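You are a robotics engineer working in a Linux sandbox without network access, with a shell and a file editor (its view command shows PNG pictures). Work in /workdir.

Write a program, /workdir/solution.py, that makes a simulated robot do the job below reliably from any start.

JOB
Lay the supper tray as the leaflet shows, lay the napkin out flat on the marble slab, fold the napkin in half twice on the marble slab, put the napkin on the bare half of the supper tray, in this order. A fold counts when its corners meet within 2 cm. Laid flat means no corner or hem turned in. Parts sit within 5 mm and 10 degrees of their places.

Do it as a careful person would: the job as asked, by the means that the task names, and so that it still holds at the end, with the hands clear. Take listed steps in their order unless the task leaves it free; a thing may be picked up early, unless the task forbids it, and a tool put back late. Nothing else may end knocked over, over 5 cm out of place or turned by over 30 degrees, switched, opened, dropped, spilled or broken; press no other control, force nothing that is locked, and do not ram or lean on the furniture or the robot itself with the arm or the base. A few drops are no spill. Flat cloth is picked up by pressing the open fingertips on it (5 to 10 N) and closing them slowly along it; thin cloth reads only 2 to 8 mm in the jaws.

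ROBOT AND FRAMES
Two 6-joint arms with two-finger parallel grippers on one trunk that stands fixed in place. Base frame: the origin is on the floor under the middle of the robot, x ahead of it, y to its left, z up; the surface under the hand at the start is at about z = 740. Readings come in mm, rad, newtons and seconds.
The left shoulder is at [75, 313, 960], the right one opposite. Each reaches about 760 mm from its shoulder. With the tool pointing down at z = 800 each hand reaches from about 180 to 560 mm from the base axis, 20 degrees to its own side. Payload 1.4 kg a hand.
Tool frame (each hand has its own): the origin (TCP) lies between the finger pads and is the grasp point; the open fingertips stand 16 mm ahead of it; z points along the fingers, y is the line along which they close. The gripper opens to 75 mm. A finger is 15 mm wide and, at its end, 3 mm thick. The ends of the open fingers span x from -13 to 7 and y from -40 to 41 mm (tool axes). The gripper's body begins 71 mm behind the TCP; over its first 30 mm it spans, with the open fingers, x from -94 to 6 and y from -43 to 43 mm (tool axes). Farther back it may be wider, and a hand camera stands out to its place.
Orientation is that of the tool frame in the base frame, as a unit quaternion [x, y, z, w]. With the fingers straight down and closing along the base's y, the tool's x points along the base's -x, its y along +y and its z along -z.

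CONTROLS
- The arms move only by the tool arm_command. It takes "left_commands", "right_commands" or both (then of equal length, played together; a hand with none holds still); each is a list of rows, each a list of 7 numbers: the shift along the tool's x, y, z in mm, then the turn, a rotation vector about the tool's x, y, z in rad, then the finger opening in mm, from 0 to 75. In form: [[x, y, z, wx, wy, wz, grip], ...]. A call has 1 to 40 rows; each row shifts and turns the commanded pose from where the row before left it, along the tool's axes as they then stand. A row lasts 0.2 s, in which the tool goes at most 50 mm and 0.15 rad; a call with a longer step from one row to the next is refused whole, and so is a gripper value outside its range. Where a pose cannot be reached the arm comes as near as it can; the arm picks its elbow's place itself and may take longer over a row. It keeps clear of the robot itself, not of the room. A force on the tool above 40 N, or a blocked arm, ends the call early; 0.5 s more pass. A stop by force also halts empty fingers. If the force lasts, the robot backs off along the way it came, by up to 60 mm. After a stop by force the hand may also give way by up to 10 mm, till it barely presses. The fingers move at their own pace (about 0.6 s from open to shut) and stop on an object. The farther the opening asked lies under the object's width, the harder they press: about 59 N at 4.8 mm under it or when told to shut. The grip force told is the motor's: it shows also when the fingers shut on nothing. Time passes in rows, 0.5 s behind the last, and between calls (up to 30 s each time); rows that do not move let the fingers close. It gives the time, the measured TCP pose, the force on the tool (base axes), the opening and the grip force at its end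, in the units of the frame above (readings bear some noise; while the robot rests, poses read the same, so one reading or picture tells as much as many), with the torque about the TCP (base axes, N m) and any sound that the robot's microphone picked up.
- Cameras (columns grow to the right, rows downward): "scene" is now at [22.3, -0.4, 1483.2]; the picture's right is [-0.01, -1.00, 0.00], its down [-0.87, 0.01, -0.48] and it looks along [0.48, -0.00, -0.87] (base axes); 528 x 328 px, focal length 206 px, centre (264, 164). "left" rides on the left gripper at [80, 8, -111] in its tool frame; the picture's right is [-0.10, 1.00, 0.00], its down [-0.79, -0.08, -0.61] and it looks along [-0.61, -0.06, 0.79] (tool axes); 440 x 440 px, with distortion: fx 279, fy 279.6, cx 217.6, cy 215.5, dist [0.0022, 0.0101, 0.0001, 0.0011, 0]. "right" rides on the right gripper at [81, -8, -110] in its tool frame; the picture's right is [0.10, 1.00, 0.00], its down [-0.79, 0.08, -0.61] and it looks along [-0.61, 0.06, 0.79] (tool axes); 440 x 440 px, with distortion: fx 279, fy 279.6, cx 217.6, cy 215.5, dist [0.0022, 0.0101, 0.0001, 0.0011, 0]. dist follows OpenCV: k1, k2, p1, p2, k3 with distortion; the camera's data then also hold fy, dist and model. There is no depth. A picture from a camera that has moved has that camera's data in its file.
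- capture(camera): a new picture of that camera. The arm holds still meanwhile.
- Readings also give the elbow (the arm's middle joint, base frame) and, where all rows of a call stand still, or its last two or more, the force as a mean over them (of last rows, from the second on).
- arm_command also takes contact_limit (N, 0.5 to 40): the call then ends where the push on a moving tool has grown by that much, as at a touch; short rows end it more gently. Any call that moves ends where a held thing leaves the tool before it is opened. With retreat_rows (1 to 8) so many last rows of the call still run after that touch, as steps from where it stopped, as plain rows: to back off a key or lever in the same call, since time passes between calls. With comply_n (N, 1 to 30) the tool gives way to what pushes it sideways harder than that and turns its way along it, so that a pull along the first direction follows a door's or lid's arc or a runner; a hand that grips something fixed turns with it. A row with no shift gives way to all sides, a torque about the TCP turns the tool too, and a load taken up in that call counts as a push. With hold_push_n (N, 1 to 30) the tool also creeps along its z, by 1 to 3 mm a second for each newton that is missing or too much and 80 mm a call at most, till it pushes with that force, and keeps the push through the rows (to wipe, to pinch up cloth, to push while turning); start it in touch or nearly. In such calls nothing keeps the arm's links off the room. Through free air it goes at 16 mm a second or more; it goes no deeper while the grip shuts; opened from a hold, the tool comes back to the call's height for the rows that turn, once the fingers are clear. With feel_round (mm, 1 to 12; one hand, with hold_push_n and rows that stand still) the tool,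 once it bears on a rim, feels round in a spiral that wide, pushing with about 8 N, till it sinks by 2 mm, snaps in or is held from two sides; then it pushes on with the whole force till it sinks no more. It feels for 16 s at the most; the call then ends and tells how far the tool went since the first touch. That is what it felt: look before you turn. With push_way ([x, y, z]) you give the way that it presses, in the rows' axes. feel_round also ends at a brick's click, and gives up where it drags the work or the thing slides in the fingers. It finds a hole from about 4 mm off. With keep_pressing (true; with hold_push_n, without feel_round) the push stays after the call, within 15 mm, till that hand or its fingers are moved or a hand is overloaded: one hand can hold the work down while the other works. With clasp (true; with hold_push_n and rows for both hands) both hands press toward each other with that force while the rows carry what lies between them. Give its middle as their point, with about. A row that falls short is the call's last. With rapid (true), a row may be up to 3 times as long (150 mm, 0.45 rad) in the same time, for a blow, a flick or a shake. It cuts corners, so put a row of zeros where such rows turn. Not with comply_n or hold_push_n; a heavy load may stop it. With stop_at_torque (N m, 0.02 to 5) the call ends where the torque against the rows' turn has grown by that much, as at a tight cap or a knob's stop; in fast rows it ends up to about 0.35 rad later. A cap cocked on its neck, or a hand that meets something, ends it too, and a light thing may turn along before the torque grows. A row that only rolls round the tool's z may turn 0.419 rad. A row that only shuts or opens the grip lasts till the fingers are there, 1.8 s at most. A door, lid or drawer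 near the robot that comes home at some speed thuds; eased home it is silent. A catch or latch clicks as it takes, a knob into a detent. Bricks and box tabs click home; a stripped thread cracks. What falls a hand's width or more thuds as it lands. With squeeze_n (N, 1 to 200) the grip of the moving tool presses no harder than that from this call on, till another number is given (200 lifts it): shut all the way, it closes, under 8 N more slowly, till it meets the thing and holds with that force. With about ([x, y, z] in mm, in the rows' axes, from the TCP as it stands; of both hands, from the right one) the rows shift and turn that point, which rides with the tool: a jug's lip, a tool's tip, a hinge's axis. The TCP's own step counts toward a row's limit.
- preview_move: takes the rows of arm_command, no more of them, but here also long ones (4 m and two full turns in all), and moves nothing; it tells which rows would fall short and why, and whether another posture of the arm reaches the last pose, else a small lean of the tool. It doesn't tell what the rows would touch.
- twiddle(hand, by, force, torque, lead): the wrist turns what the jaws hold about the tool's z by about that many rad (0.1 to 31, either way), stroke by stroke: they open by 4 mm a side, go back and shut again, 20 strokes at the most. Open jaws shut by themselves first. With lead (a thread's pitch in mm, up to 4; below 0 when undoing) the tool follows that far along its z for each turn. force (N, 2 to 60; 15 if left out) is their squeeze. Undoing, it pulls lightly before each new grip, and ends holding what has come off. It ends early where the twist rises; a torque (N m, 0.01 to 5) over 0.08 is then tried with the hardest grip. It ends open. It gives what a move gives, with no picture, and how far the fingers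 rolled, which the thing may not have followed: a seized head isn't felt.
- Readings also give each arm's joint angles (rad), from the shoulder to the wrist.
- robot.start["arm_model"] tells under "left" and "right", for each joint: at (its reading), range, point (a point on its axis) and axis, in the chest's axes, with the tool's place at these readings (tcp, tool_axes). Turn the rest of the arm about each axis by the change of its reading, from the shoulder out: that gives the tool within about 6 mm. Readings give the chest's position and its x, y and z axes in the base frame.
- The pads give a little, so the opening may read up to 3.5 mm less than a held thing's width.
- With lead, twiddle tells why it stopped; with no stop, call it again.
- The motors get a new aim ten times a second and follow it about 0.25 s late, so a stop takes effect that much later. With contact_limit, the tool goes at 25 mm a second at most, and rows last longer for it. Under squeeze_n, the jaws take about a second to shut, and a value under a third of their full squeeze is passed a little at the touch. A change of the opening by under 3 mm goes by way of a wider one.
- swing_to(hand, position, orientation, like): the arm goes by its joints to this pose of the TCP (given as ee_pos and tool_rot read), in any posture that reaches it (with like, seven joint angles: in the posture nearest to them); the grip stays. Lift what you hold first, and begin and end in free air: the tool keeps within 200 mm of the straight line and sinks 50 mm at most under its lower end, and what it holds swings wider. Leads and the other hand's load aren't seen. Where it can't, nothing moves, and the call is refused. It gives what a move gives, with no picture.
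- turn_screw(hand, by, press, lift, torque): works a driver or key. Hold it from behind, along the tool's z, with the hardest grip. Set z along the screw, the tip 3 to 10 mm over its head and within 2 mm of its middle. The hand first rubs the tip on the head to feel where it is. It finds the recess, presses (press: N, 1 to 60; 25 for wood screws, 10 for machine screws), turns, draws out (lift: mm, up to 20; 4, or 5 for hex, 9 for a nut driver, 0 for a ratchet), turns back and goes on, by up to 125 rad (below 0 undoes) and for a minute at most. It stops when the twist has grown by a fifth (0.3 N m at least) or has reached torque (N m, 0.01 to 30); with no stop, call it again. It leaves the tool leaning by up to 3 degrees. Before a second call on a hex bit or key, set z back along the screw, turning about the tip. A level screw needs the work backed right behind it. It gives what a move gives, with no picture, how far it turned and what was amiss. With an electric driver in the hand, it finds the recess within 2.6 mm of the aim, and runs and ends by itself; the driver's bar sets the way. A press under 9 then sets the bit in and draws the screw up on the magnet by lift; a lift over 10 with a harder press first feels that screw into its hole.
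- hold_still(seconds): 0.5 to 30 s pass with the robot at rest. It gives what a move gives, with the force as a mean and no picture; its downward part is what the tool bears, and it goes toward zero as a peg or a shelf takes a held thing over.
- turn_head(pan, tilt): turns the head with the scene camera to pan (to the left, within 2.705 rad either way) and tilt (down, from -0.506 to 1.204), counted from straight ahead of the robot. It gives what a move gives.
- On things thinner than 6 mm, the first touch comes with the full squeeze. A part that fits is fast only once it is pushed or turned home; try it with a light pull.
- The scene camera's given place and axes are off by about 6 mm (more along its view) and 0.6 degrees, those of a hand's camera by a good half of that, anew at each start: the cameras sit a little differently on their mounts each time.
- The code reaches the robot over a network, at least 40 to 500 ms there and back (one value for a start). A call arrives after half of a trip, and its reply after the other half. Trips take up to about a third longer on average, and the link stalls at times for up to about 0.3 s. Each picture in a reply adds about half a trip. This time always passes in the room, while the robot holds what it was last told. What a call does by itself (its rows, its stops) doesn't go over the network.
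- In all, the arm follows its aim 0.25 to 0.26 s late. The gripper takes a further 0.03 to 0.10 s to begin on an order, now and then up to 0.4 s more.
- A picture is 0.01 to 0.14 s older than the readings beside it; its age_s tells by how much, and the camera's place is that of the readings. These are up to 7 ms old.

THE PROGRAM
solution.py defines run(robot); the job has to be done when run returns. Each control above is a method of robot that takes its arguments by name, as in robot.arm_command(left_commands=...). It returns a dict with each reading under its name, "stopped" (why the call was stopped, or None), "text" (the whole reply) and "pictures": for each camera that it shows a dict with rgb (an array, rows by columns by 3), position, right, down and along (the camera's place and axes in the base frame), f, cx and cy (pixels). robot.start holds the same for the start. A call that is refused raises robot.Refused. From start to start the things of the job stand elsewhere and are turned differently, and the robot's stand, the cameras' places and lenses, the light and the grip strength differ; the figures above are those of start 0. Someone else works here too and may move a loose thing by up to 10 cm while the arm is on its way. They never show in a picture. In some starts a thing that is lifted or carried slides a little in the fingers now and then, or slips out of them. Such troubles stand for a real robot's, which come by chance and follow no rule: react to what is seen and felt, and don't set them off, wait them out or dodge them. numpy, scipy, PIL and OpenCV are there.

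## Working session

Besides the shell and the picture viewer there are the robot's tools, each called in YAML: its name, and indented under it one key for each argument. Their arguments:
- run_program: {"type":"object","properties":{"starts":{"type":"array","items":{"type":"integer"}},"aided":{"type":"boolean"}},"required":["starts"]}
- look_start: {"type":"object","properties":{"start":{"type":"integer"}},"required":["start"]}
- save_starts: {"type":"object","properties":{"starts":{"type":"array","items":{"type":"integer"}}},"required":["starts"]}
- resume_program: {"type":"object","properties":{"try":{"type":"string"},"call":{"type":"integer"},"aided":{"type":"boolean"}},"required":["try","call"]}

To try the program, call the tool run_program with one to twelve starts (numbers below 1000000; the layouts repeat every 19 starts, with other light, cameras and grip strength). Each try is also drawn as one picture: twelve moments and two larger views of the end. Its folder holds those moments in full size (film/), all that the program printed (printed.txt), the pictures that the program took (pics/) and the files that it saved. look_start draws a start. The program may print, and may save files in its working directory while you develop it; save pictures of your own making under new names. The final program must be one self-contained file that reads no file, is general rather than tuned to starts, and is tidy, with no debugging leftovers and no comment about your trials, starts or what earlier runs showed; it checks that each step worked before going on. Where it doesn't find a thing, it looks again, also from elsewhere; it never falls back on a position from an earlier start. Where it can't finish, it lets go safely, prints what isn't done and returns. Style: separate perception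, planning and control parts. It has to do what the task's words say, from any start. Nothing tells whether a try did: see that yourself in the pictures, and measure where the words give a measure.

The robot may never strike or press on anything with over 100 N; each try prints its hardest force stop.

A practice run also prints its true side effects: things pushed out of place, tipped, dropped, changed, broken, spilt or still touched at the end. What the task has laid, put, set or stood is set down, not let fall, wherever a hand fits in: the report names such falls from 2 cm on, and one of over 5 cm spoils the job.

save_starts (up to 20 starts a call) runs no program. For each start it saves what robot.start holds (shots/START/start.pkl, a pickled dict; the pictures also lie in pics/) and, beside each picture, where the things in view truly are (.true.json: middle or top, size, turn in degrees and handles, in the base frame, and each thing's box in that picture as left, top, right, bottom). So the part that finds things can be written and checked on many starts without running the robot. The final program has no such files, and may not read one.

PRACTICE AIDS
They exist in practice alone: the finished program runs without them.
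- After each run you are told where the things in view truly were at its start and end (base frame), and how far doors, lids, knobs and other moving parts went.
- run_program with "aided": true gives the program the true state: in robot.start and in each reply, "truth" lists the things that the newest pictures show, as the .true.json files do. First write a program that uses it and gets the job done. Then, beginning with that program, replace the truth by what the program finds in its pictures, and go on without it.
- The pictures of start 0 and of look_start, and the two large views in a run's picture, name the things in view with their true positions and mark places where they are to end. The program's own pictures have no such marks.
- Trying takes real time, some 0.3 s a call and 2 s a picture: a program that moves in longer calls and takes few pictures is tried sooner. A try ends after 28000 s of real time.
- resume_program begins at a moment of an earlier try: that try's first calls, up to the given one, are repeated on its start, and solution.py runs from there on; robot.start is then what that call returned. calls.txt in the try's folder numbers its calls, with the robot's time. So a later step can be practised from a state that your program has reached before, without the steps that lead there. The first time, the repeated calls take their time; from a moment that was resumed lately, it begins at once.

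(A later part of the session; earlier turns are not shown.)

```bash
cd /workdir && cat dev/p0_geometry.py
```

```text
"""Lays the supper tray, then flattens the napkin, folds it twice and puts it on the tray.

Parts: geometry, perception, planning, control and the job. Lengths are in mm, angles in rad."""

import cv2
import numpy as np
from scipy import ndimage
from scipy.optimize import least_squares
from scipy.spatial.transform import Rotation

# ======================================================================================
# Geometry
# ======================================================================================

TABLE_Z = 740.0
JOINTS = [0, 1, 3, 4, 5, 6]          # the third of the seven readings is no joint
UP = np.array([0.0, 0.0, 1.0])


def norm(v):
    return np.linalg.norm(v, axis=-1)


def unit(v):
    return np.asarray(v, float) / np.maximum(norm(v), 1e-9)[..., None]


def turn(vector):
    """Rotation matrices of rotation vectors."""
    vector = np.asarray(vector, float)
    return Rotation.from_rotvec(vector.reshape(-1, 3)).as_matrix().reshape(vector.shape + (3,))


def turn_vector(matrix):
    return Rotation.from_matrix(matrix.reshape(-1, 3, 3)).as_rotvec().reshape(matrix.shape[:-1])


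def about(axis, angle):
    return turn(np.asarray(angle, float)[..., None] * axis)


def apply(matrix, vector):
    return (matrix @ np.asarray(vector, float)[..., None])[..., 0]


def wrap(angle, period=2 * np.pi):
    return (angle + period / 2) % period - period / 2


def heading(v):
    return np.arctan2(np.asarray(v)[..., 1], np.asarray(v)[..., 0])


def way(angle):
    return np.stack([np.cos(angle), np.sin(angle), np.zeros_like(angle)], -1)


def at_height(point, z):
    return np.stack(np.broadcast_arrays(np.asarray(point)[..., 0], np.asarray(point)[..., 1], z), -1).astype(float)


def combinations(*ranges):
    return [grid.ravel() for grid in np.meshgrid(*ranges, indexing="ij")]


def tool_axes(yaw, tilt=0.0):
    """Fingers down, the hand's back toward the heading yaw, the tips swung that way by tilt."""
    return about(UP, yaw) @ about([0, 1, 0], np.pi - np.asarray(tilt))


def camera_axes(picture):
    return turn(turn_vector(np.array([picture["right"], picture["down"], picture["along"]]).T))


class Kinematics:
    """One arm's joints, from the model that the robot gives. All methods take arrays of poses too."""

    MARGIN = 0.09
    LEVEL = np.array([0, 0, np.pi / 2, 0, np.pi / 2, 0])    # the posture with the tool pointing along x

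    def __init__(self, start, side):
        model = start["arm_model"][side]
        chest, origin = np.array(start["chest axes"]).T, np.array(start["chest position"])
        self.at = np.array(model["at"])[JOINTS]
        limits = np.array(model["range"])[JOINTS]
        self.low, self.high = limits[:, 0] + self.MARGIN, limits[:, 1] - self.MARGIN
        self.points = np.array(model["point"])[JOINTS] @ chest.T + origin
        self.axes = unit(np.array(model["axis"])[JOINTS] @ chest.T)
        self.tcp = chest @ model["tcp"] + origin
        self.tool = turn(turn_vector(chest @ np.array(model["tool_axes"]).T))
        self.base = self.points[0]
        self.level = self.chain(self.LEVEL)

    def chain(self, q):
        """The tool's place and axes, and each joint's point and axis."""
        steps = about(self.axes, q - self.at)
        rot, shift, points, axes = np.eye(3) + 0 * steps[..., 0, :, :], 0.0, [], []
        for joint, (point, axis) in enumerate(zip(self.points, self.axes)):
            points.append(rot @ point + shift)
            axes.append(rot @ axis)
            rot = rot @ steps[..., joint, :, :]
            shift = points[-1] - rot @ point
        return rot @ self.tcp + shift, rot @ self.tool, np.stack(points, -2), np.stack(axes, -2)

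    def pose(self, q):
        return self.chain(q)[:2]

    def bearing(self, point):
        return heading(np.asarray(point)[..., :2] - self.base[:2])

    def solve(self, place, axes):
        """Joint angles for a pose with the elbow up, whatever the joints' limits; NaN if it is too far."""
        tcp, tool, points, joint_axes = self.level
        wrist0 = at_height(points[4], points[5, 2])
        wrist = place + axes @ (tool.T @ (wrist0 - tcp))
        yaw = self.bearing(wrist) - self.bearing(wrist0)
        rest = about(UP, -yaw) @ axes @ tool.T
        pitch = np.arctan2(-rest[..., 2, 0], rest[..., 0, 0])
        swing = np.arcsin(np.clip(rest[..., 1, 0], -1, 1))
        roll = np.arctan2(-rest[..., 1, 2], rest[..., 1, 1])
        shoulder, elbow, bend, end0, end = [norm(p[..., :2] - self.base[:2]) - 1j * p[..., 2]
                                            for p in (*points[1:4], wrist0, wrist)]
        upper, fore = elbow - shoulder, bend - elbow
        span = end - (end0 - bend) * np.exp(1j * pitch) - shoulder
        with np.errstate(invalid="ignore"):
            lift = np.arccos((abs(upper) ** 2 + abs(span) ** 2 - abs(fore) ** 2) / (2 * abs(upper * span)))
        first = np.angle(span / upper) - lift
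        second = np.angle((span - upper * np.exp(1j * np.nan_to_num(first))) / fore)
        return self.LEVEL + np.stack([yaw * joint_axes[0, 2], wrap(first), wrap(second - first), wrap(pitch - second),
                                      swing * joint_axes[4, 2], roll * joint_axes[5, 0]], -1)


class ArmModel:
    """Where a hand and its camera truly are at given motor angles.

    The 15 errors are joint offsets, a shift of the base, and a shift and a turn of the camera."""

    SPREAD = np.r_[np.radians([0.6, 0.4, 0.4, 3, 3, 3]), 20, 20, 8, 3.5, 3.5, 3.5, np.radians([0.25] * 3)]
    BACKLASH = np.radians([0.2, 0.08, 0.05, 0.09, 0.14, 0.1])

    def __init__(self, start, side):
        self.side, self.kin = side, Kinematics(start, side)
        picture = start["pictures"][side]
        self.mount_place = self.kin.tool.T @ (picture["position"] - self.kin.tcp)
        self.mount_axes = self.kin.tool.T @ camera_axes(picture)
        self.errors = np.zeros(15)

    def pose(self, q):
        place, axes = self.kin.pose(q + self.errors[:6])
        return place + self.errors[6:9], axes

    def solve(self, place, axes):
        """Motor angles for true poses, and whether the arm can take them neither stretched out nor folded up."""
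        q = self.kin.solve(place - self.errors[6:9], axes) - self.errors[:6]
        good = ((q > self.kin.low + 0.02) & (q < self.kin.high - 0.02)).all(-1) & (np.abs(q[..., 2] - 1.39) < 0.94)
        return np.nan_to_num(q), good

    def mount(self):
        return self.mount_place + self.errors[9:12], turn(self.errors[12:]) @ self.mount_axes

    def camera(self, q):
        (place, axes), (offset, mount) = self.pose(q), self.mount()
        return place + axes @ offset, axes @ mount

    def camera_jacobian(self, q):
        """Shift and turn of the camera for a change of each error."""
        place, axes, points, joint_axes = self.kin.chain(q + self.errors[:6])
        jac = np.zeros((6, 15))
        jac[:3, :6] = np.cross(joint_axes, place + axes @ self.mount()[0] - points).T
        jac[3:, :6], jac[:3, 6:9], jac[:3, 9:12], jac[3:, 12:] = joint_axes.T, np.eye(3), axes, axes
        return jac

    def balls(self, q, opening):
        """Middles and radii of balls that fill the fingers, the hand and the arm, in this order."""
        place, axes, points, joint_axes = self.kin.chain(q + self.errors[:6])
        hand = hand_balls(opening, self.mount_place[1])
        shoulder, elbow, bend, wrist = np.moveaxis(points[..., 1:5, :], -2, 0)
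        outward = joint_axes[..., 4, :] * self.kin.level[3][4, 2]
        links = [(wrist + 15 * outward, 42), (bend, 42)]
        links += [(bend + (elbow - bend) * t, 48) for t in (0.25, 0.5, 0.75, 1)]
        links += [(elbow + (shoulder - elbow) * t, 42) for t in (0.2, 0.4, 0.6, 0.8, 1)]
        links += [(points[..., 0, :], 45)]
        middles = np.concatenate([place[..., None, :] + hand[:, :3] @ np.swapaxes(axes, -1, -2),
                                  np.stack([link[0] for link in links], -2)], -2)
        return middles + self.errors[6:9], np.r_[hand[:, 3], [link[1] for link in links]]


FINGERTIP = np.array([6.5, 1.7, 15.5])      # the shut +y finger's end as the hand's camera sees it
TIPS = np.array([2.0, 0.0, 16.0])           # the point between the fingertips
FINGER_SECTIONS = [(16, -3, 7, 2.5), (-16, -26, 8, 6.5), (-53, -70, 8, 23), (-70, -90, 8, 25)]  # z, x from, x to, thickness
FINGER_BALLS, HAND_BALLS, UPPER_ARM_BALLS = slice(0, 30), slice(0, 45), slice(-6, None)


def hand_balls(opening, camera_y):
    """Rows of x, y, z and radius in tool axes."""
    finger = [(4.5, 13.5, 2.5), (-1, 13.5, 2.5), (4, 4, 3), (-8, 4, 3), (4, -7, 3.5), (-15, -7, 3.5), (3, -19, 4.5),
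              (-10, -19, 4.5), (-24, -19, 4.5), (0, -35, 8), (-18, -35, 8), (-37, -35, 8), (-4, -59, 14), (-40, -59, 14),
              (-78, -61, 14)]
    balls = [(x, side * (opening / 2 + r - 0.7), z, r) for x, z, r in finger for side in (-1, 1)]
    balls += [(x, y, -76, 15) for x in (-10, -44, -78) for y in (-34, 0, 34)]
    balls += [(-44, 0, -105, 34), (-44, 0, -135, 33), (-44, 0, -166, 35), (10, 0, -120, 10), (45, 0, -120, 10),
              (88, camera_y, -120, 21)]
    return np.array(balls, float)


def hand_hulls(opening):
    """Convex pieces of the gripper in tool axes: two for each finger, then the body."""
    hulls = []
    for side in (-1, 1):
        for pair in zip(FINGER_SECTIONS, FINGER_SECTIONS[1:]):
            hulls.append([[x, side * (opening / 2 + y), z] for z, x0, x1, thick in pair
                          for x in (x0, x1) for y in (0, thick)])
    hulls.append([[x, y, z] for x in (-92, -12) for y in (-48, 48) for z in (-62, -100)])
    hulls.append([[x, y + opening / 2, z] for x in (-12, 8) for y in (-37, 26) for z in (-62, -75)])
    return [np.array(h, float) for h in hulls]


class Box:
    def __init__(self, middle, half, axes=np.eye(3)):
        self.middle, self.half, self.axes = np.asarray(middle, float), np.asarray(half, float), axes

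    def distance(self, points):
        beyond = np.abs((points - self.middle) @ self.axes) - self.half
        return norm(np.maximum(beyond, 0)) + np.minimum(beyond.max(-1), 0)


class Cylinder:
    def __init__(self, foot, axis, length, radius):
        self.middle, self.axis, self.half = foot + axis * length / 2, axis, np.array([length / 2, radius])

    def distance(self, points):
        along = (points - self.middle) @ self.axis
        beyond = np.stack([np.abs(along), norm(points - self.middle - along[..., None] * self.axis)], -1) - self.half
        return norm(np.maximum(beyond, 0)) + np.minimum(beyond.max(-1), 0)


class Balls:
    def __init__(self, middles, radii):
        self.middles, self.radii = middles, radii

    def distance(self, points):
        squares = (points ** 2).sum(-1)[..., None] - 2 * points @ self.middles.T + (self.middles ** 2).sum(-1)
        return (np.sqrt(np.abs(squares)) - self.radii).min(-1)
```

```bash
cd /workdir && cat dev/p1_views.py dev/p4_planning.py
```

```text
# ======================================================================================
# Perception: pictures and calibration
# ======================================================================================

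class Grid:
    """A level raster; rows run along x, columns along y."""

    def __init__(self, low, high, step=1.0):
        self.low, self.step = np.asarray(low, float)[:2], step
        self.shape = tuple(np.ceil((np.asarray(high)[:2] - self.low) / step).astype(int))

    def points(self, z=TABLE_Z):
        x, y = np.indices(self.shape) * self.step + self.low[:, None, None]
        return np.stack([x, y, np.full(self.shape, z)], -1)

    def place(self, pixels):
        return np.asarray(pixels, float)[..., ::-1] * self.step + self.low

    def pixel(self, places):
        return ((np.asarray(places)[..., :2] - self.low) / self.step)[..., ::-1]


def sample(image, pixels, outside=0):
    """The image's values at pixels of any shape."""
    flat = np.asarray(pixels, np.float32).reshape(-1, 2)
    padded = np.resize(flat, (len(flat) // 512 + 1, 512, 2))
    values = cv2.remap(image, padded, None, cv2.INTER_LINEAR, borderValue=(outside,) * 4)
    return values.reshape(-1, *image.shape[2:])[:len(flat)].reshape(np.shape(pixels)[:-1] + image.shape[2:])


def disc(radius):
    return cv2.getStructuringElement(cv2.MORPH_ELLIPSE, (2 * int(radius) + 1,) * 2)


def blur(image, sigma):
    return cv2.GaussianBlur(np.asarray(image, np.float32), (0, 0), sigma)


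class View:
    """A hand camera's picture and where it was taken from."""

    def __init__(self, picture, model, q, opening):
        self.rgb = np.ascontiguousarray(picture["rgb"])
        self.matrix = np.array([[picture["f"], 0, picture["cx"]],
                                [0, picture.get("fy", picture["f"]), picture["cy"]], [0, 0, 1]])
        self.dist = np.array(picture.get("dist", np.zeros(5)), float)
        self.model, self.q, self.opening = model, q, opening
        self.slack = np.zeros(6)
        self.locate()

    def locate(self):
        self.tool = self.model.pose(self.q + self.slack)
        self.place, self.axes = self.model.camera(self.q + self.slack)

    def project(self, points):
        local = (np.asarray(points) - self.place) @ self.axes
        depth = np.maximum(local[..., 2], 1.0)
        x, y = local[..., 0] / depth, local[..., 1] / depth
        k1, k2, p1, p2 = self.dist[:4]
        r2 = x * x + y * y
        near = r2 < 4
        radial = 1 + near * (k1 * r2 + k2 * r2 * r2)
        u = x * radial + near * (2 * p1 * x * y + p2 * (r2 + 2 * x * x))
        v = y * radial + near * (p1 * (r2 + 2 * y * y) + 2 * p2 * x * y)
        return np.stack([u, v], -1) * self.matrix.diagonal()[:2] + self.matrix[:2, 2]

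    def local_rays(self, pixels):
        flat = cv2.undistortPoints(np.array(pixels, float).reshape(-1, 1, 2), self.matrix, self.dist)
        return np.c_[flat.reshape(-1, 2), np.ones(len(flat))].reshape(np.shape(pixels)[:-1] + (3,))

    def on_level(self, pixels, z=TABLE_Z):
        rays = self.local_rays(pixels) @ self.axes.T
        return self.place + rays * ((z - self.place[2]) / np.minimum(rays[..., 2:], -1e-3))

    def free(self, margin=2):
        """1 where the picture shows something else than the own gripper."""
        mask = np.zeros(self.rgb.shape[:2], np.uint8)
        for hull in hand_hulls(self.opening):
            pixels = self.project(hull @ self.tool[1].T + self.tool[0])
            cv2.fillConvexPoly(mask, cv2.convexHull(np.int32(np.round(pixels))), 1)
        return 1 - cv2.dilate(mask, disc(margin))


def find_fingertips(views):
    """Pixels of the two open fingertips: the fingers stay dark while the background changes."""
    zoom = 4
    bright = np.max([blur(v.rgb[..., 0], 0.6) for v in views], 0)
    view, tips = views[0], []
    for side in (-1, 1):
        tip = (FINGERTIP + [0, view.opening / 2, 0]) * [1, side, 1]
        left, top = np.int32(view.project(view.tool[0] + view.tool[1] @ tip)) - 30
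        patch = cv2.resize(bright[top:top + 80, left:left + 60], None, fx=zoom, fy=zoom, interpolation=cv2.INTER_CUBIC)
        labels, _ = ndimage.label(patch < (np.percentile(patch, 4) + np.percentile(patch, 65)) / 2)
        rows, columns = np.nonzero(labels == np.bincount(labels[-1], minlength=2)[1:].argmax() + 1)
        if len(rows) > 1000 and rows.min() > 0:
            pixel = np.array([columns[rows < rows.min() + 10].mean() + 0.5, rows.min()]) / zoom - 0.5
            tips.append((tip, view.local_rays(pixel + [left, top])))
    return tips


class Calibration:
    """Finds both arms' errors from the table's texture in overlapping pictures, and from the fingertips."""

    SLACK = np.radians([0.12, 0.08, 0.08, 0.15, 0.15, 0.15])

    def __init__(self, models):
        self.models, self.views, self.tips = list(models), [], {}
        self.features, self.pairs, self.rays = [], [], []
        self.sift = cv2.SIFT_create(1200, contrastThreshold=0.01)

    def add(self, view):
        middle = view.on_level([220, 130])
        grid = Grid(np.maximum(middle[:2] - 380, [150, -2000]), np.minimum(middle[:2] + 380, [800, 2000]))
        if min(grid.shape) < 100:
            return
        points = grid.points()
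        pixels = view.project(points)
        smooth = blur(view.rgb, 1.5)
        red = (smooth[..., 0] > 1.9 * smooth[..., 1]) & (smooth[..., 2] > 0.55 * smooth[..., 1])
        usable = view.free(16) & (cv2.dilate(np.uint8(red | (smooth.max(2) < 50)), disc(7)) == 0)
        mask = (sample(usable, pixels) > 0) & (np.linalg.norm(points - view.place, axis=2) < 2 * (view.place[2] - TABLE_Z))
        grey = sample(cv2.cvtColor(view.rgb, cv2.COLOR_RGB2GRAY), pixels)
        keys, codes = self.sift.detectAndCompute(grey, cv2.erode(np.uint8(mask), disc(5)))
        if len(keys) < 20:
            return
        places = grid.place([k.pt for k in keys])
        rays = view.local_rays(view.project(np.c_[places, np.full(len(places), TABLE_Z)]))
        for index, (other_places, other_rays, other_codes) in enumerate(self.features):
            found = np.array([(a.queryIdx, a.trainIdx) for a, b in cv2.BFMatcher().knnMatch(codes, other_codes, k=2)
                              if a.distance < 0.78 * b.distance
                              and np.abs(places[a.queryIdx] - other_places[a.trainIdx]).max() < 110])
            if len(found) >= 12:
                _, good = cv2.findHomography(places[found[:, 0]], other_places[found[:, 1]], cv2.RANSAC, 1.6)
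                found = found[good.ravel() > 0]
            if len(found) >= 12:
                for a, b in found[::len(found) // 50 + 1]:
                    self.pairs.append((len(self.views), index))
                    self.rays.append((rays[a], other_rays[b]))
        self.views.append(view)
        self.features.append((places, rays, codes))

    def solve(self, scales=(30, 15, 8, 4, 2, 1.2, 0.8, 0.6, 0.6, 0.6)):
        """Refines the errors; gives the median mismatch in pixels."""
        pairs, rays = np.array(self.pairs), np.array(self.rays)
        spread = np.concatenate([ArmModel.SPREAD] * 2 + [self.SLACK] * len(self.views))
        for scale in scales:
            state = np.concatenate([m.errors for m in self.models] + [v.slack for v in self.views])
            miss, jac = self._match_terms(pairs, rays)
            weight = np.repeat(1 / (1 + (miss ** 2).sum(1) / scale ** 2), 2) / 0.6
            rows, misses = [jac * weight[:, None], np.diag(1 / spread)], [miss.ravel() * weight, state / spread]
            for index, model in enumerate(self.models):
                own, own_jac = numeric_jacobian(lambda errors: self._own_terms(model, errors), model.errors,
                                                1e-3 * ArmModel.SPREAD)
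                rows.append(np.pad(own_jac, ((0, 0), (15 * index, len(state) - 15 * index - 15))))
                misses.append(own)
            rows = np.vstack(rows)
            state = state - np.linalg.solve(rows.T @ rows, rows.T @ np.concatenate(misses))
            for model, errors in zip(self.models, state[:30].reshape(2, 15)):
                model.errors = errors
            for view, slack in zip(self.views, state[30:].reshape(-1, 6)):
                view.slack = slack
                view.locate()
        return float(np.median(np.linalg.norm(miss, axis=1)))

    def _match_terms(self, pairs, rays):
        """How far apart the two rays of each match meet the table, and the derivatives of that."""
        count = len(self.views)
        chain = np.zeros((count, 6, 30 + 6 * count))
        for index, view in enumerate(self.views):
            first, camera = 15 * self.models.index(view.model), view.model.camera_jacobian(view.q)
            chain[index, :, first:first + 15] = camera
            chain[index, :, 30 + 6 * index:36 + 6 * index] = camera[:, :6]
        origins = np.array([v.place for v in self.views])[pairs]
        ways = np.einsum("nkij,nkj->nki", np.array([v.axes for v in self.views])[pairs], rays)
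        reach = ways * (TABLE_Z - origins[..., 2:]) / ways[..., 2:]
        flatten = np.eye(3)[:2] - (ways[..., :2] / ways[..., 2:])[..., None] * UP
        local = np.concatenate([flatten, np.cross(reach[:, :, None], flatten)], -1)
        pixel = ((reach ** 2).sum(2) / -reach[..., 2]).mean(1) / self.views[0].matrix[0, 0]
        jac = np.zeros((len(pairs), 2, count, 6))
        jac[np.arange(len(pairs)), :, pairs[:, 0]] = local[:, 0]
        jac[np.arange(len(pairs)), :, pairs[:, 1]] = -local[:, 1]
        hits = (origins + reach)[..., :2]
        jac = (jac / pixel[:, None, None, None]).reshape(-1, 6 * count) @ chain.reshape(6 * count, -1)
        return (hits[:, 0] - hits[:, 1]) / pixel[:, None], jac

    def _own_terms(self, model, errors):
        """The fingertips show where they should, and the hand is near its reading at the start."""
        kept, model.errors = model.errors, errors
        terms = [(model.pose(model.kin.at)[0] - model.kin.tcp) / 5.0]
        place, axes = model.mount()
        for tip, ray in self.tips.get(model.side, []):
            local = (tip - place) @ axes
            terms.append((local[:2] / local[2] - ray[:2]) / 0.002)
        model.errors = kept
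        return np.concatenate(terms)


def numeric_jacobian(function, x, steps):
    value = function(x)
    return value, np.array([(function(x + d) - value) / s for d, s in zip(np.diag(steps), steps)]).T


# ======================================================================================
# Planning: paths
# ======================================================================================

class Trouble(Exception):
    """A step could not be done as planned."""


PLATFORM = Box([0, 0, 818], [158, 488, 42])     # the robot's own deck, with a margin
ARM_GAP = 20.0                                  # the robot keeps its links this far apart


def clearance(middles, radii, solids):
    """Least distance from each set of balls to any of the solids."""
    return np.min([(solid.distance(middles) - radii).min(-1) for solid in solids] + [np.full(middles.shape[:-2], 99.0)], 0)


def gap_between(first, first_radii, second, second_radii):
    return (norm(first[..., :, None, :] - second[..., None, :, :]) - first_radii[:, None] - second_radii).min((-1, -2))


def arm_clearance(model, q, opening, solids):
    """Room around the arm; only the fingers may come down to the table."""
    middles, radii = model.balls(q, opening)
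    rest, hand = slice(FINGER_BALLS.stop - 6, None), slice(FINGER_BALLS.stop - 6, HAND_BALLS.stop)
    own = gap_between(middles[..., hand, :], radii[hand], middles[..., UPPER_ARM_BALLS, :], radii[UPPER_ARM_BALLS])
    table = (middles[..., rest, 2] - radii[rest]).min(-1) - TABLE_Z
    return np.minimum(np.minimum(own - ARM_GAP + 5, table), clearance(middles, radii, [PLATFORM, *solids]))


def arm_solid(model, q, opening):
    middles, radii = model.balls(q, opening)
    return Balls(middles, radii + ARM_GAP - 5)


def pose_line(start, end, step):
    """Poses along a straight line; the steps are measured at the fingertips."""
    tips = [place + axes @ TIPS for place, axes in (start, end)]
    spin = turn_vector(start[1].T @ end[1])
    count = int(max(norm(tips[1] - tips[0]), 150 * norm(spin)) / step) + 1
    share = np.arange(1, count + 1)[:, None] / count
    axes = start[1] @ turn(spin * share)
    return tips[0] + (tips[1] - tips[0]) * share - axes @ TIPS, axes


def straight_path(model, q, poses, step):
    path = [q]
    for pose in poses:
        more, good = model.solve(*pose_line(model.pose(path[-1]), pose, step))
        if not good[-1] or good.mean() < 0.6:
            raise Trouble("a straight move is out of reach")
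        path += list(more[good])
    return path[1:]


def joint_path(model, stops, step):
    path = []
    for start, end in zip(stops, stops[1:]):
        places, axes = model.pose(np.linspace(start, end, 6))
        spins = turn_vector(np.swapaxes(axes[:-1], 1, 2) @ axes[1:])
        length = 5 * max(norm(np.diff(places, axis=0)).max(), 330 * norm(spins).max())
        path += list(np.linspace(start, end, int(length / step) + 2)[1:])


def free_path(model, start, end, room, step, margin=12.0):
    """A path that keeps the margin, by way of higher poses if need be. room(q) gives the clearance."""
    def raised(q):
        place, axes = model.pose(q)
        inward = -way(model.kin.bearing(place))
        found, good = model.solve(place + [up * UP + back * inward for up in (40, 90, 150) for back in (0, 70)], axes)
        return [[]] + [[item] for item in found[good]]

    def high(share, radius):
        yaw = np.interp(share, [0, 1], model.kin.bearing(model.pose(np.array([start, end]))[0]))
        return [model.solve(at_height(model.kin.base + radius * way(yaw), 980), tool_axes(yaw, 0.1))[0]]

    middles = [[]] + [high(share, radius) for share in (0.5, 0, 1) for radius in (270, 380)]
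    routes = [[start, *first, *middle, *last, end] for first in raised(start) for middle in middles for last in raised(end)]
    routes.sort(key=lambda route: np.abs(np.diff(route, axis=0) * [1.3, 1.3, 1, 1, 1, 1]).max(1).sum() + 0.05 * len(route))
    ends, limits = model.pose(np.array([start, end]))[0], room(np.array([start, end])) - 1.5
    for route in routes:
        path = joint_path(model, route, 20)
        needed = (limits + 0.1 * norm(model.pose(path)[0][:, None] - ends)).min(1)
        if (room(path) >= np.minimum(margin, needed)).all():
            return list(joint_path(model, route, step))
    raise Trouble("no free path")
```

```bash
cd /workdir && cat dev/p5_clothplan.py dev/p6_control.py
```

```text
# ======================================================================================
# Planning: hands on the cloth
# ======================================================================================

PINCH_OPENING = 36.0
PINCH_HOVER = 75.0


def pinch_options(model, point, solids, back=None, weight=1.0):
    """Costs and motor angles (hovering, touching) of the ways to pinch a point, best first.

    back is the wanted heading of the pleat that the fingers raise."""
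    yaw, tilt = combinations(np.radians(np.arange(-180, 180, 7.5)), np.radians(np.arange(-21, 50, 7.0)))
    axes = tool_axes(yaw, tilt)[:, None]
    q, good = model.solve(point + np.outer([PINCH_HOVER, 0, -14], UP) - axes @ TIPS, axes)
    cost = np.abs(tilt) + 0.15 * q[:, 1, 5] ** 2 + (0 if back is None else weight * np.abs(wrap(yaw - back, np.pi)))
    q, cost = q[good.all(1), :2], cost[good.all(1)]
    cost = cost + np.where(arm_clearance(model, q, PINCH_OPENING, solids).min(1) > 5, 0, np.inf)
    order = np.argsort(cost)[:np.isfinite(cost).sum()]
    return cost[order], q[order]


def best_together(models, options, count=1):
    """The cheapest choices (cost, index for each arm) among the arms' options that keep the arms apart."""
    if len(models) == 1:
        return [(cost, index) for index, cost in enumerate(options[0][0][:count])]
    coarse = np.r_[0, 1, 24:30, 30:39:2, 39:42, 44:51]
    (first, radii), (second, _) = [model.balls(q[:120], PINCH_OPENING) for model, (_, q) in zip(models, options)]
    costs = options[0][0][:120, None] + options[1][0][:120]
    order, found = np.argsort(costs, axis=None), []
    for start in range(0, len(order), 300):
        a, b = np.unravel_index(order[start:start + 300], costs.shape)
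        gaps = gap_between(first[a][..., coarse, :], radii[coarse], second[b][..., coarse, :], radii[coarse]).min(1)
        found += [(costs[i, j], i, j) for i, j in zip(a[gaps > ARM_GAP + 4], b[gaps > ARM_GAP + 4])]
        if len(found) >= count:
            break
    return found[:count]


def plan_pinches(models, points, backs, solids, weight=1.0):
    options = [pinch_options(model, point, solids, back, weight) for model, point, back in zip(models, points, backs)]
    found = best_together(models, options)
    if not found:
        raise Trouble("the napkin can't be reached there")
    return [q[index] for (_, q), index in zip(options, found[0][1:])]


def plan_carry(models, starts, stations, solids, step):
    """Paths that take the fingertips through stations (a point and a wanted yaw for each hand), leaning as needed."""
    twist, lean, aside = combinations(np.radians(np.arange(-90, 91, 10.0)), np.radians(np.arange(-14, 78, 7.0)),
                                      np.radians([-20.0, 0, 20]))
    paths = [[q] for q in starts]
    for station in stations:
        options = []
        for model, path, (point, yaw) in zip(models, paths, station):
            place, before = model.pose(path[-1])
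            bearing = model.kin.bearing(point)
            axes = about(way(bearing), aside) @ about(way(bearing - np.pi / 2), lean) @ tool_axes(yaw + twist)
            spin = turn_vector(before.T @ axes)
            share = np.array([[1 / 3], [2 / 3], [1.0]])
            axes = before @ turn(spin[:, None] * share)
            tips = place + before @ TIPS
            q, good = model.solve(tips + (point - tips) * share - axes @ TIPS, axes)
            cost = np.abs(twist) + 0.6 * np.hypot(lean, aside) + 0.3 * norm(spin) + 2 * np.maximum(0.75 - q[:, -1, 2], 0)
            q, cost = q[good.all(1)], cost[good.all(1)]
            cost = cost + np.where(arm_clearance(model, q, PINCH_OPENING, solids).min(1) > 4, 0, np.inf)
            order = np.argsort(cost)[:np.isfinite(cost).sum()]
            options.append((cost[order], q[order]))
        found = best_together(models, options)
        if not found:
            raise Trouble("the napkin can't be carried that way")
        ends = [q[index, -1] for (_, q), index in zip(options, found[0][1:])]
        lines = [np.array([path[-1], *straight_path(model, path[-1], [model.pose(end)], step)])
                 for model, path, end in zip(models, paths, ends)]
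        shares = np.linspace(0, 1, max(map(len, lines)))[1:]
        for path, line in zip(paths, lines):
            path += list(np.array([np.interp(shares, np.linspace(0, 1, len(line)), joint) for joint in line.T]).T)
    return [path[1:] for path in paths]


# ======================================================================================
# Control: one arm
# ======================================================================================

class Arm:
    """Moves one arm along paths of motor angles, making up for the joints' friction."""

    def __init__(self, robot, side):
        self.robot, self.side, self.model = robot, side, ArmModel(robot.start, side)
        self.friction = np.radians([0.4, 1.3, 1.1, 1.2, 0.9, 1.2])    # how far each joint trails its command
        self.q, self.lag = self.model.kin.at, np.zeros(6)
        self.commanded, self.grip = None, 75.0
        self.read(robot.start)
        self.aim = self.q

    def read(self, reply, path=()):
        for q in [*path, np.array(reply[f"{self.side}_joint angles"])[JOINTS]]:
            self.lag, self.q = np.clip(self.lag + q - self.q, -ArmModel.BACKLASH, ArmModel.BACKLASH), q
        self.opening = reply[f"{self.side}_opening"]
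        self.force = np.array(reply.get(f"{self.side}_mean force", reply[f"{self.side}_wrist_force"]))
        self.stopped = reply.get("stopped")

    def pose(self):
        return self.model.pose(self.q - self.lag)

    def look(self):
        picture = self.robot.capture(camera=self.side)["pictures"][self.side]
        return View(picture, self.model, self.q - self.lag, self.opening)

    def sync(self):
        """Sets the commanded pose, which is unknown at the start and after a stop, to the measured one."""
        kin = self.model.kin
        self.aim = np.clip(self.q, kin.low, kin.high)
        place, axes = self.commanded = kin.pose(self.aim)
        try:
            self.read(self.robot.swing_to(hand=self.side, position=place.tolist(),
                                          orientation=Rotation.from_matrix(axes).as_quat().tolist(),
                                          like=np.insert(self.aim, 2, 0.0).tolist()))
            return True
        except self.robot.Refused:
            return False

    def rows(self, commands, grips):
        rows = []
        for q, grip in zip(commands, grips):
            (start, start_axes), (end, end_axes) = self.commanded, self.model.kin.pose(q)
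            spin = turn_vector(start_axes.T @ end_axes)
            count = int(max(np.linalg.norm(end - start) / 49, np.linalg.norm(spin) / 0.147)) + 1
            for step in range(count):
                shift = (start_axes @ turn(spin * step / count)).T @ (end - start) / count
                rows.append([*shift.tolist(), *(spin / count).tolist(), float(grip)])
            self.commanded = end, end_axes
        return rows

    def leading(self, path):
        """Commands for a path: each joint's command leads by its friction, and rests at the end."""
        commands, side = [], np.zeros(6)
        for before, q in zip([self.q, *path], path):
            side = np.clip(side + (q - before) / 0.003, -1, 1)
            commands.append(q + 0.85 * side * self.friction)
        return commands + [commands[-1], path[-1]]

    def send(self, commands, grips=None, **options):
        return drive({self: commands}, grips, lead=False, **options)

    def follow(self, path, grips=None, **options):
        return drive({self: path}, grips, **options)

    def settle(self, tolerance=1.2, tries=4):
        """Nudges the joints until the hand is at its aim."""
        lead = np.full(6, 0.7)
        for _ in range(tries):
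            if np.linalg.norm(self.model.pose(self.aim)[0] - self.pose()[0]) < tolerance:
                break
            before, miss = self.q, self.aim - self.q + self.lag
            side = np.sign(miss) * (np.abs(miss) > [0.0012, 0.0012, 0.0015, 0.002, 0.003, 0.008])
            self.send([self.aim + side * (lead * self.friction + ArmModel.BACKLASH)] * 2 + [self.aim])
            left = (self.aim - self.q + self.lag) * side
            lead = np.clip(lead + np.where(np.abs(self.q - before) < 0.0012, 0.2 * np.abs(side), left / self.friction), 0.3, 2)
        return np.linalg.norm(self.model.pose(self.aim)[0] - self.pose()[0])


def drive(paths, grips=None, lead=True, **options):
    """Plays equally long paths on one arm or both; tells whether they ran to their end."""
    rows, known = {}, {}
    for arm, path in paths.items():
        known[arm] = arm.commanded is not None or arm.sync()
        commands = np.clip(arm.leading(path) if lead else path, arm.model.kin.low, arm.model.kin.high)
        openings = np.atleast_1d(arm.grip if grips is None else grips)
        rows[arm] = arm.rows(commands, np.pad(openings, (0, len(commands) - len(openings)), "edge"))
        arm.grip, arm.aim = float(openings[-1]), path[-1]
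    length = max(map(len, rows.values()))
    for arm in rows:
        rows[arm] += [[0.0] * 6 + [arm.grip]] * (length - len(rows[arm]))
    done = True
    for first in range(0, length, 40):
        reply = arm.robot.arm_command(**{f"{a.side}_commands": rows[a][first:first + 40] for a in rows}, **options)
        for arm, path in paths.items():
            arm.read(reply, path[:-1] if lead else ())
            if reply["stopped"] or f"{arm.side} hand out of reach" in reply["text"]:
                arm.aim, known[arm], done = arm.q, False, False
        if not done:
            break
    for arm in paths:
        if not known[arm]:
            arm.commanded = None
    return done
```

```bash
cd /workdir && cat dev/x_base.py dev/x_clothlib.py dev/x_cloth.py dev/devlog.py b.sh dev/fake.py
```

```text
ARMS={};SOL=[]
SURVEY={'right':[(45,300,1000,0,0,75),(30,400,930,60,0,75),(60,380,1000,-20,15,0),(75,380,960,-70,0,75),(55,330,930,20,-8,0),(15,280,1000,40,0,75),(0,260,1000,0,0,75)],
 'left':[(70,250,1010,0,0,0),(60,400,1000,-10,12,0),(45,400,950,-75,0,75),(30,250,1010,0,0,0),(15,380,1000,0,15,0),(-5,400,930,70,0,75),(-25,250,1010,0,0,0),(-45,400,950,50,0,75),(-25,340,890,0,-15,75),(10,330,990,-60,0,75)]}
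def polar(arm,b,r,z,roll,tilt):
    b=np.radians(b);return at_height(arm.model.kin.base+r*way(b),z),tool_axes(b+np.radians(roll),np.radians(tilt))
def travel(arm,q,grip=None,step=40):
    sol=SOL+[arm_solid(o.model,o.q,o.opening) for o in ARMS.values() if o is not arm]+[Box([400,0,740],[900,1500,55])]
    ok=arm.follow(free_path(arm.model,arm.aim,q,lambda q:arm_clearance(arm.model,q,arm.grip,sol),step),grip)
    if not ok: P('short',arm.side,arm.stopped)
    return ok
def goto(arm,p,R,grip=None,step=40):
    q,g=arm.model.solve(np.array(p,float),R)
    if not g: P('unreachable',p); return False
    return travel(arm,q,grip,step)
def P(*a):
    print(DEV.calls(),*a,file=open('out.txt','a'))
def survey(robot):
    A={s:Arm(robot,s) for s in('left','right')}; ARMS.update(A); cal=Calibration([a.model for a in A.values()])
    goto(A['left'],*polar(A['left'],*SURVEY['left'][0][:5]),0)
    for s,poses in SURVEY.items():
        a=A[s];W=[]
        for ps in poses:
            goto(a,*polar(a,*ps[:5]),ps[5]); W.append(a.look()); cal.add(W[-1])
        cal.tips[s]=find_fingertips([w for w in W if w.opening>70])
    P('cal',cal.solve(),len(cal.pairs))
    DEV.note('models',**{s:dict(errors=a.model.errors) for s,a in A.items()})
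    for a in A.values(): P(np.degrees(a.model.errors[:6]),a.model.errors[6:12])
    return A
def truth(): return {t['name']:t for t in DEV.truth}

def tips(a):
    p,R=a.model.pose(a.aim);return p+R@TIPS
def yaw_of(a):
    return heading(a.model.pose(a.aim)[1][:,1])-np.pi/2
def shift(arms,d,step):
    paths={}
    for a in arms:
        p,R=a.model.pose(a.aim);paths[a]=straight_path(a.model,a.aim,[(p+d,R)],step)
    return drive(paths)
def pinch(arms,pts,backs,opening=36,depth=9,weight=1.):
    qs=plan_pinches([a.model for a in arms],pts,backs,SOL,weight)
    for a,q in zip(arms,qs): travel(a,q[0],opening)
    shift(arms,-UP*(PINCH_HOVER-15),25);shift(arms,-UP*(15+depth),8)
    for a,p in zip(arms,pts): pp,RR=a.pose();P('pressed',a.side,'yaw',np.degrees(yaw_of(a)).round(),'tilt',np.degrees(np.arcsin(-RR[2,0])).round(),pp+RR@TIPS-p,a.force)
    drive({a:[a.aim]*9 for a in arms},np.linspace(opening,0,8)[1:],lead=False);P('shut',[a.opening for a in arms])
def carry(arms,stations,step):
    paths=plan_carry([a.model for a in arms],[a.aim for a in arms],stations,SOL,step)
    ok=drive(dict(zip(arms,paths)));P('carried',ok,[a.opening for a in arms],np.array([(a.pose()[0]-a.model.pose(a.aim)[0]) for a in arms]).ravel())
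def release(arms,op=30):
    drive({a:[a.aim]*3 for a in arms},[op/3,op*2/3,op],lead=False)
    carry(arms,[[(tips(a)+UP*h,yaw_of(a)) for a in arms] for h in (30,80)],20)
def overview(a,slab):
    goto(a,[max(285,slab[0]-100),slab[1]-40,1010],tool_axes(0,0),0);v=a.look();n=truth()['napkin'];P('nap',(np.array(n['own_corners'])-slab).ravel(),{k:v for k,v in n.items() if 'corn' not in k and k not in('name','centre')})
    DEV.note('view',place=v.place,axes=v.axes)
    return np.array(n['own_corners'])

def run(robot):
    T=truth(); A=survey(robot); L,R=A['left'],A['right']
    tray=np.array(T['supper tray']['centre']); slab=at_height(tray+[15,330,0],740)
    SOL.extend([Box(tray,[170,115,12]),Box(tray+[125,0,30],[35,105,48]),Box(slab+[285,0,130],[5,330,150],about([0,1,0],.47))])
    mid=at_height([max(slab[0]-40,350),slab[1]-35],740)
    def park(): goto(R,*polar(R,10,280,980,0,0))
    def two(C,ins):
        u=heading(C[3]-C[2])-np.pi/2
        pinch([L,R],[at_height(C[3]+ins*way(u-np.pi/4),740),at_height(C[2]+ins*way(u+np.pi/4),740)],[u-np.pi/4,u+np.pi/4],weight=.5)
        return [yaw_of(a)-u for a in(L,R)]
    def both(pts,half):
        return [[(mid+[x,s*half,z],y) for s,y in zip((1,-1),Y)] for x,z in pts]
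    C=overview(L,slab)
    for it in range(2):
        Y=two(C,[8,20][it])
        carry([L,R],[[(tips(a)+UP*50,yaw_of(a)) for a in (L,R)]]+both([(-60,130),(20,280),(140,290)],116),25);robot.capture(camera='scene')
        carry([L,R],both([(110,240),(0,115),(-95,25),(-121,8)],116),18)
        release([L,R]);park();C=overview(L,slab)
    Y=two(C,20)
    far=C[:2,0].mean()-mid[0]-14;mid[1]=C[:2,1].mean()
    carry([L,R],both([(-105,35),(-55,90),(0,110),(60,85),(far-10,35),(far,12)],119),15);robot.capture(camera='scene')
    release([L,R]);park();C=overview(L,slab)
    p=at_height((C[0]+C[3])/2+[-55,-14,0],740);g=at_height((C[1]+C[2])/2+[-55,14,0],740)
    pinch([L],[p],[np.pi/2 if slab[1]>250 else 0],44,12);y=yaw_of(L)
    carry([L],[[(p+(g-p)*t+[0,0,z],y)] for t,z in((.06,35),(.25,90),(.5,110))],15);robot.capture(camera='scene');L.look()
    carry([L],[[(p+(g-p)*t+[0,0,z],y)] for t,z in((.75,85),(.95,40),(1,15))],15)
    release([L]);C=overview(L,slab)


# ---- development wrapper
import pickle as _pk, time as _tm, traceback as _tb
class _Logged:
    def __init__(s, robot):
        s._r = robot; s.log = []; s.Refused = robot.Refused
        s.start = robot.start; s._add('start', {}, robot.start); s.truth = robot.start.get('truth')
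    def _add(s, name, kw, r):
        d = dict(r); d.pop('text', None) if not r.get('stopped') else None
        d['pictures'] = {c: dict(p, rgb=cv2.imencode('.png', np.ascontiguousarray(p['rgb']))[1]) for c, p in r.get('pictures', {}).items()}
        s.log.append((name, kw, d))
        if r.get('truth'): s.truth = r['truth']
    def note(s, name, **kw):
        s.log.append(('note:' + name, kw, {}))
    def calls(s):
        return sum(1 for l in s.log if not l[0].startswith('note') and l[0] != 'start')
    def __getattr__(s, name):
        def call(**kw):
            r = getattr(s._r, name)(**kw); s._add(name, kw, r); return r
        return call
_run = run
def run(robot):
    np.set_printoptions(precision=1, suppress=True, linewidth=170)
    w = _Logged(robot); t = _tm.time(); globals()['DEV'] = w
    try: _run(w)
    except Exception: print(_tb.format_exc())
    finally:
        _pk.dump(w.log, open('log.pkl', 'wb')); print('real time', round(_tm.time() - t), 'cpu', round(_tm.process_time()))
cd /workdir/dev; cat p0_geometry.py p1_views.py p4_planning.py p5_clothplan.py p6_control.py x_base.py "$@" devlog.py > ../solution.py; python3 -m py_compile ../solution.py; date
# kinematic stand-in for dry runs of the planning code
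import sys,pickle,json,glob,numpy as np,os
sys.path.insert(0,'/workdir');import solution as S
from scipy.spatial.transform import Rotation
class Fake:
    class Refused(Exception):pass
    def __init__(s,n):
        s.start=pickle.load(open(f'/workdir/shots/{n}/start.pkl','rb'))
        s.start['truth']=sum([json.load(open(f))['things'] for f in glob.glob(f'/workdir/shots/{n}/pics/*.true.json')],[])
        s.k={h:S.Kinematics(s.start,h) for h in('left','right')};s.p={h:s.k[h].pose(s.k[h].at) for h in s.k};s.r=dict(s.start);s.t=0
    def rep(s):
        for h in s.k: s.r[h+'_joint angles']=np.insert(s.k[h].solve(*s.p[h]),2,0)
        return dict(s.r,pictures={})
    def swing_to(s,hand,position,orientation,like=None): s.p[hand]=np.array(position),Rotation.from_quat(orientation).as_matrix();return s.rep()
    def arm_command(s,**kw):
        for h in s.k:
            for r in kw.get(h+'_commands',[]):
                p,R=s.p[h];s.p[h]=p+R@r[:3],R@S.turn(r[3:6]);s.r[h+'_opening']=r[6]
        return s.rep()
    def capture(s,camera): return s.start
    def hold_still(s,seconds): return s.rep()
S.Calibration.solve=lambda s:0;S.Calibration.add=lambda s,v:0
os.chdir('/workdir/tmp')
for n in sys.argv[1:]:
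    open('out.txt','w');S.run(Fake(int(n)));print(''.join(l for l in open('out.txt') if 'press' in l or 'unre' in l))
```

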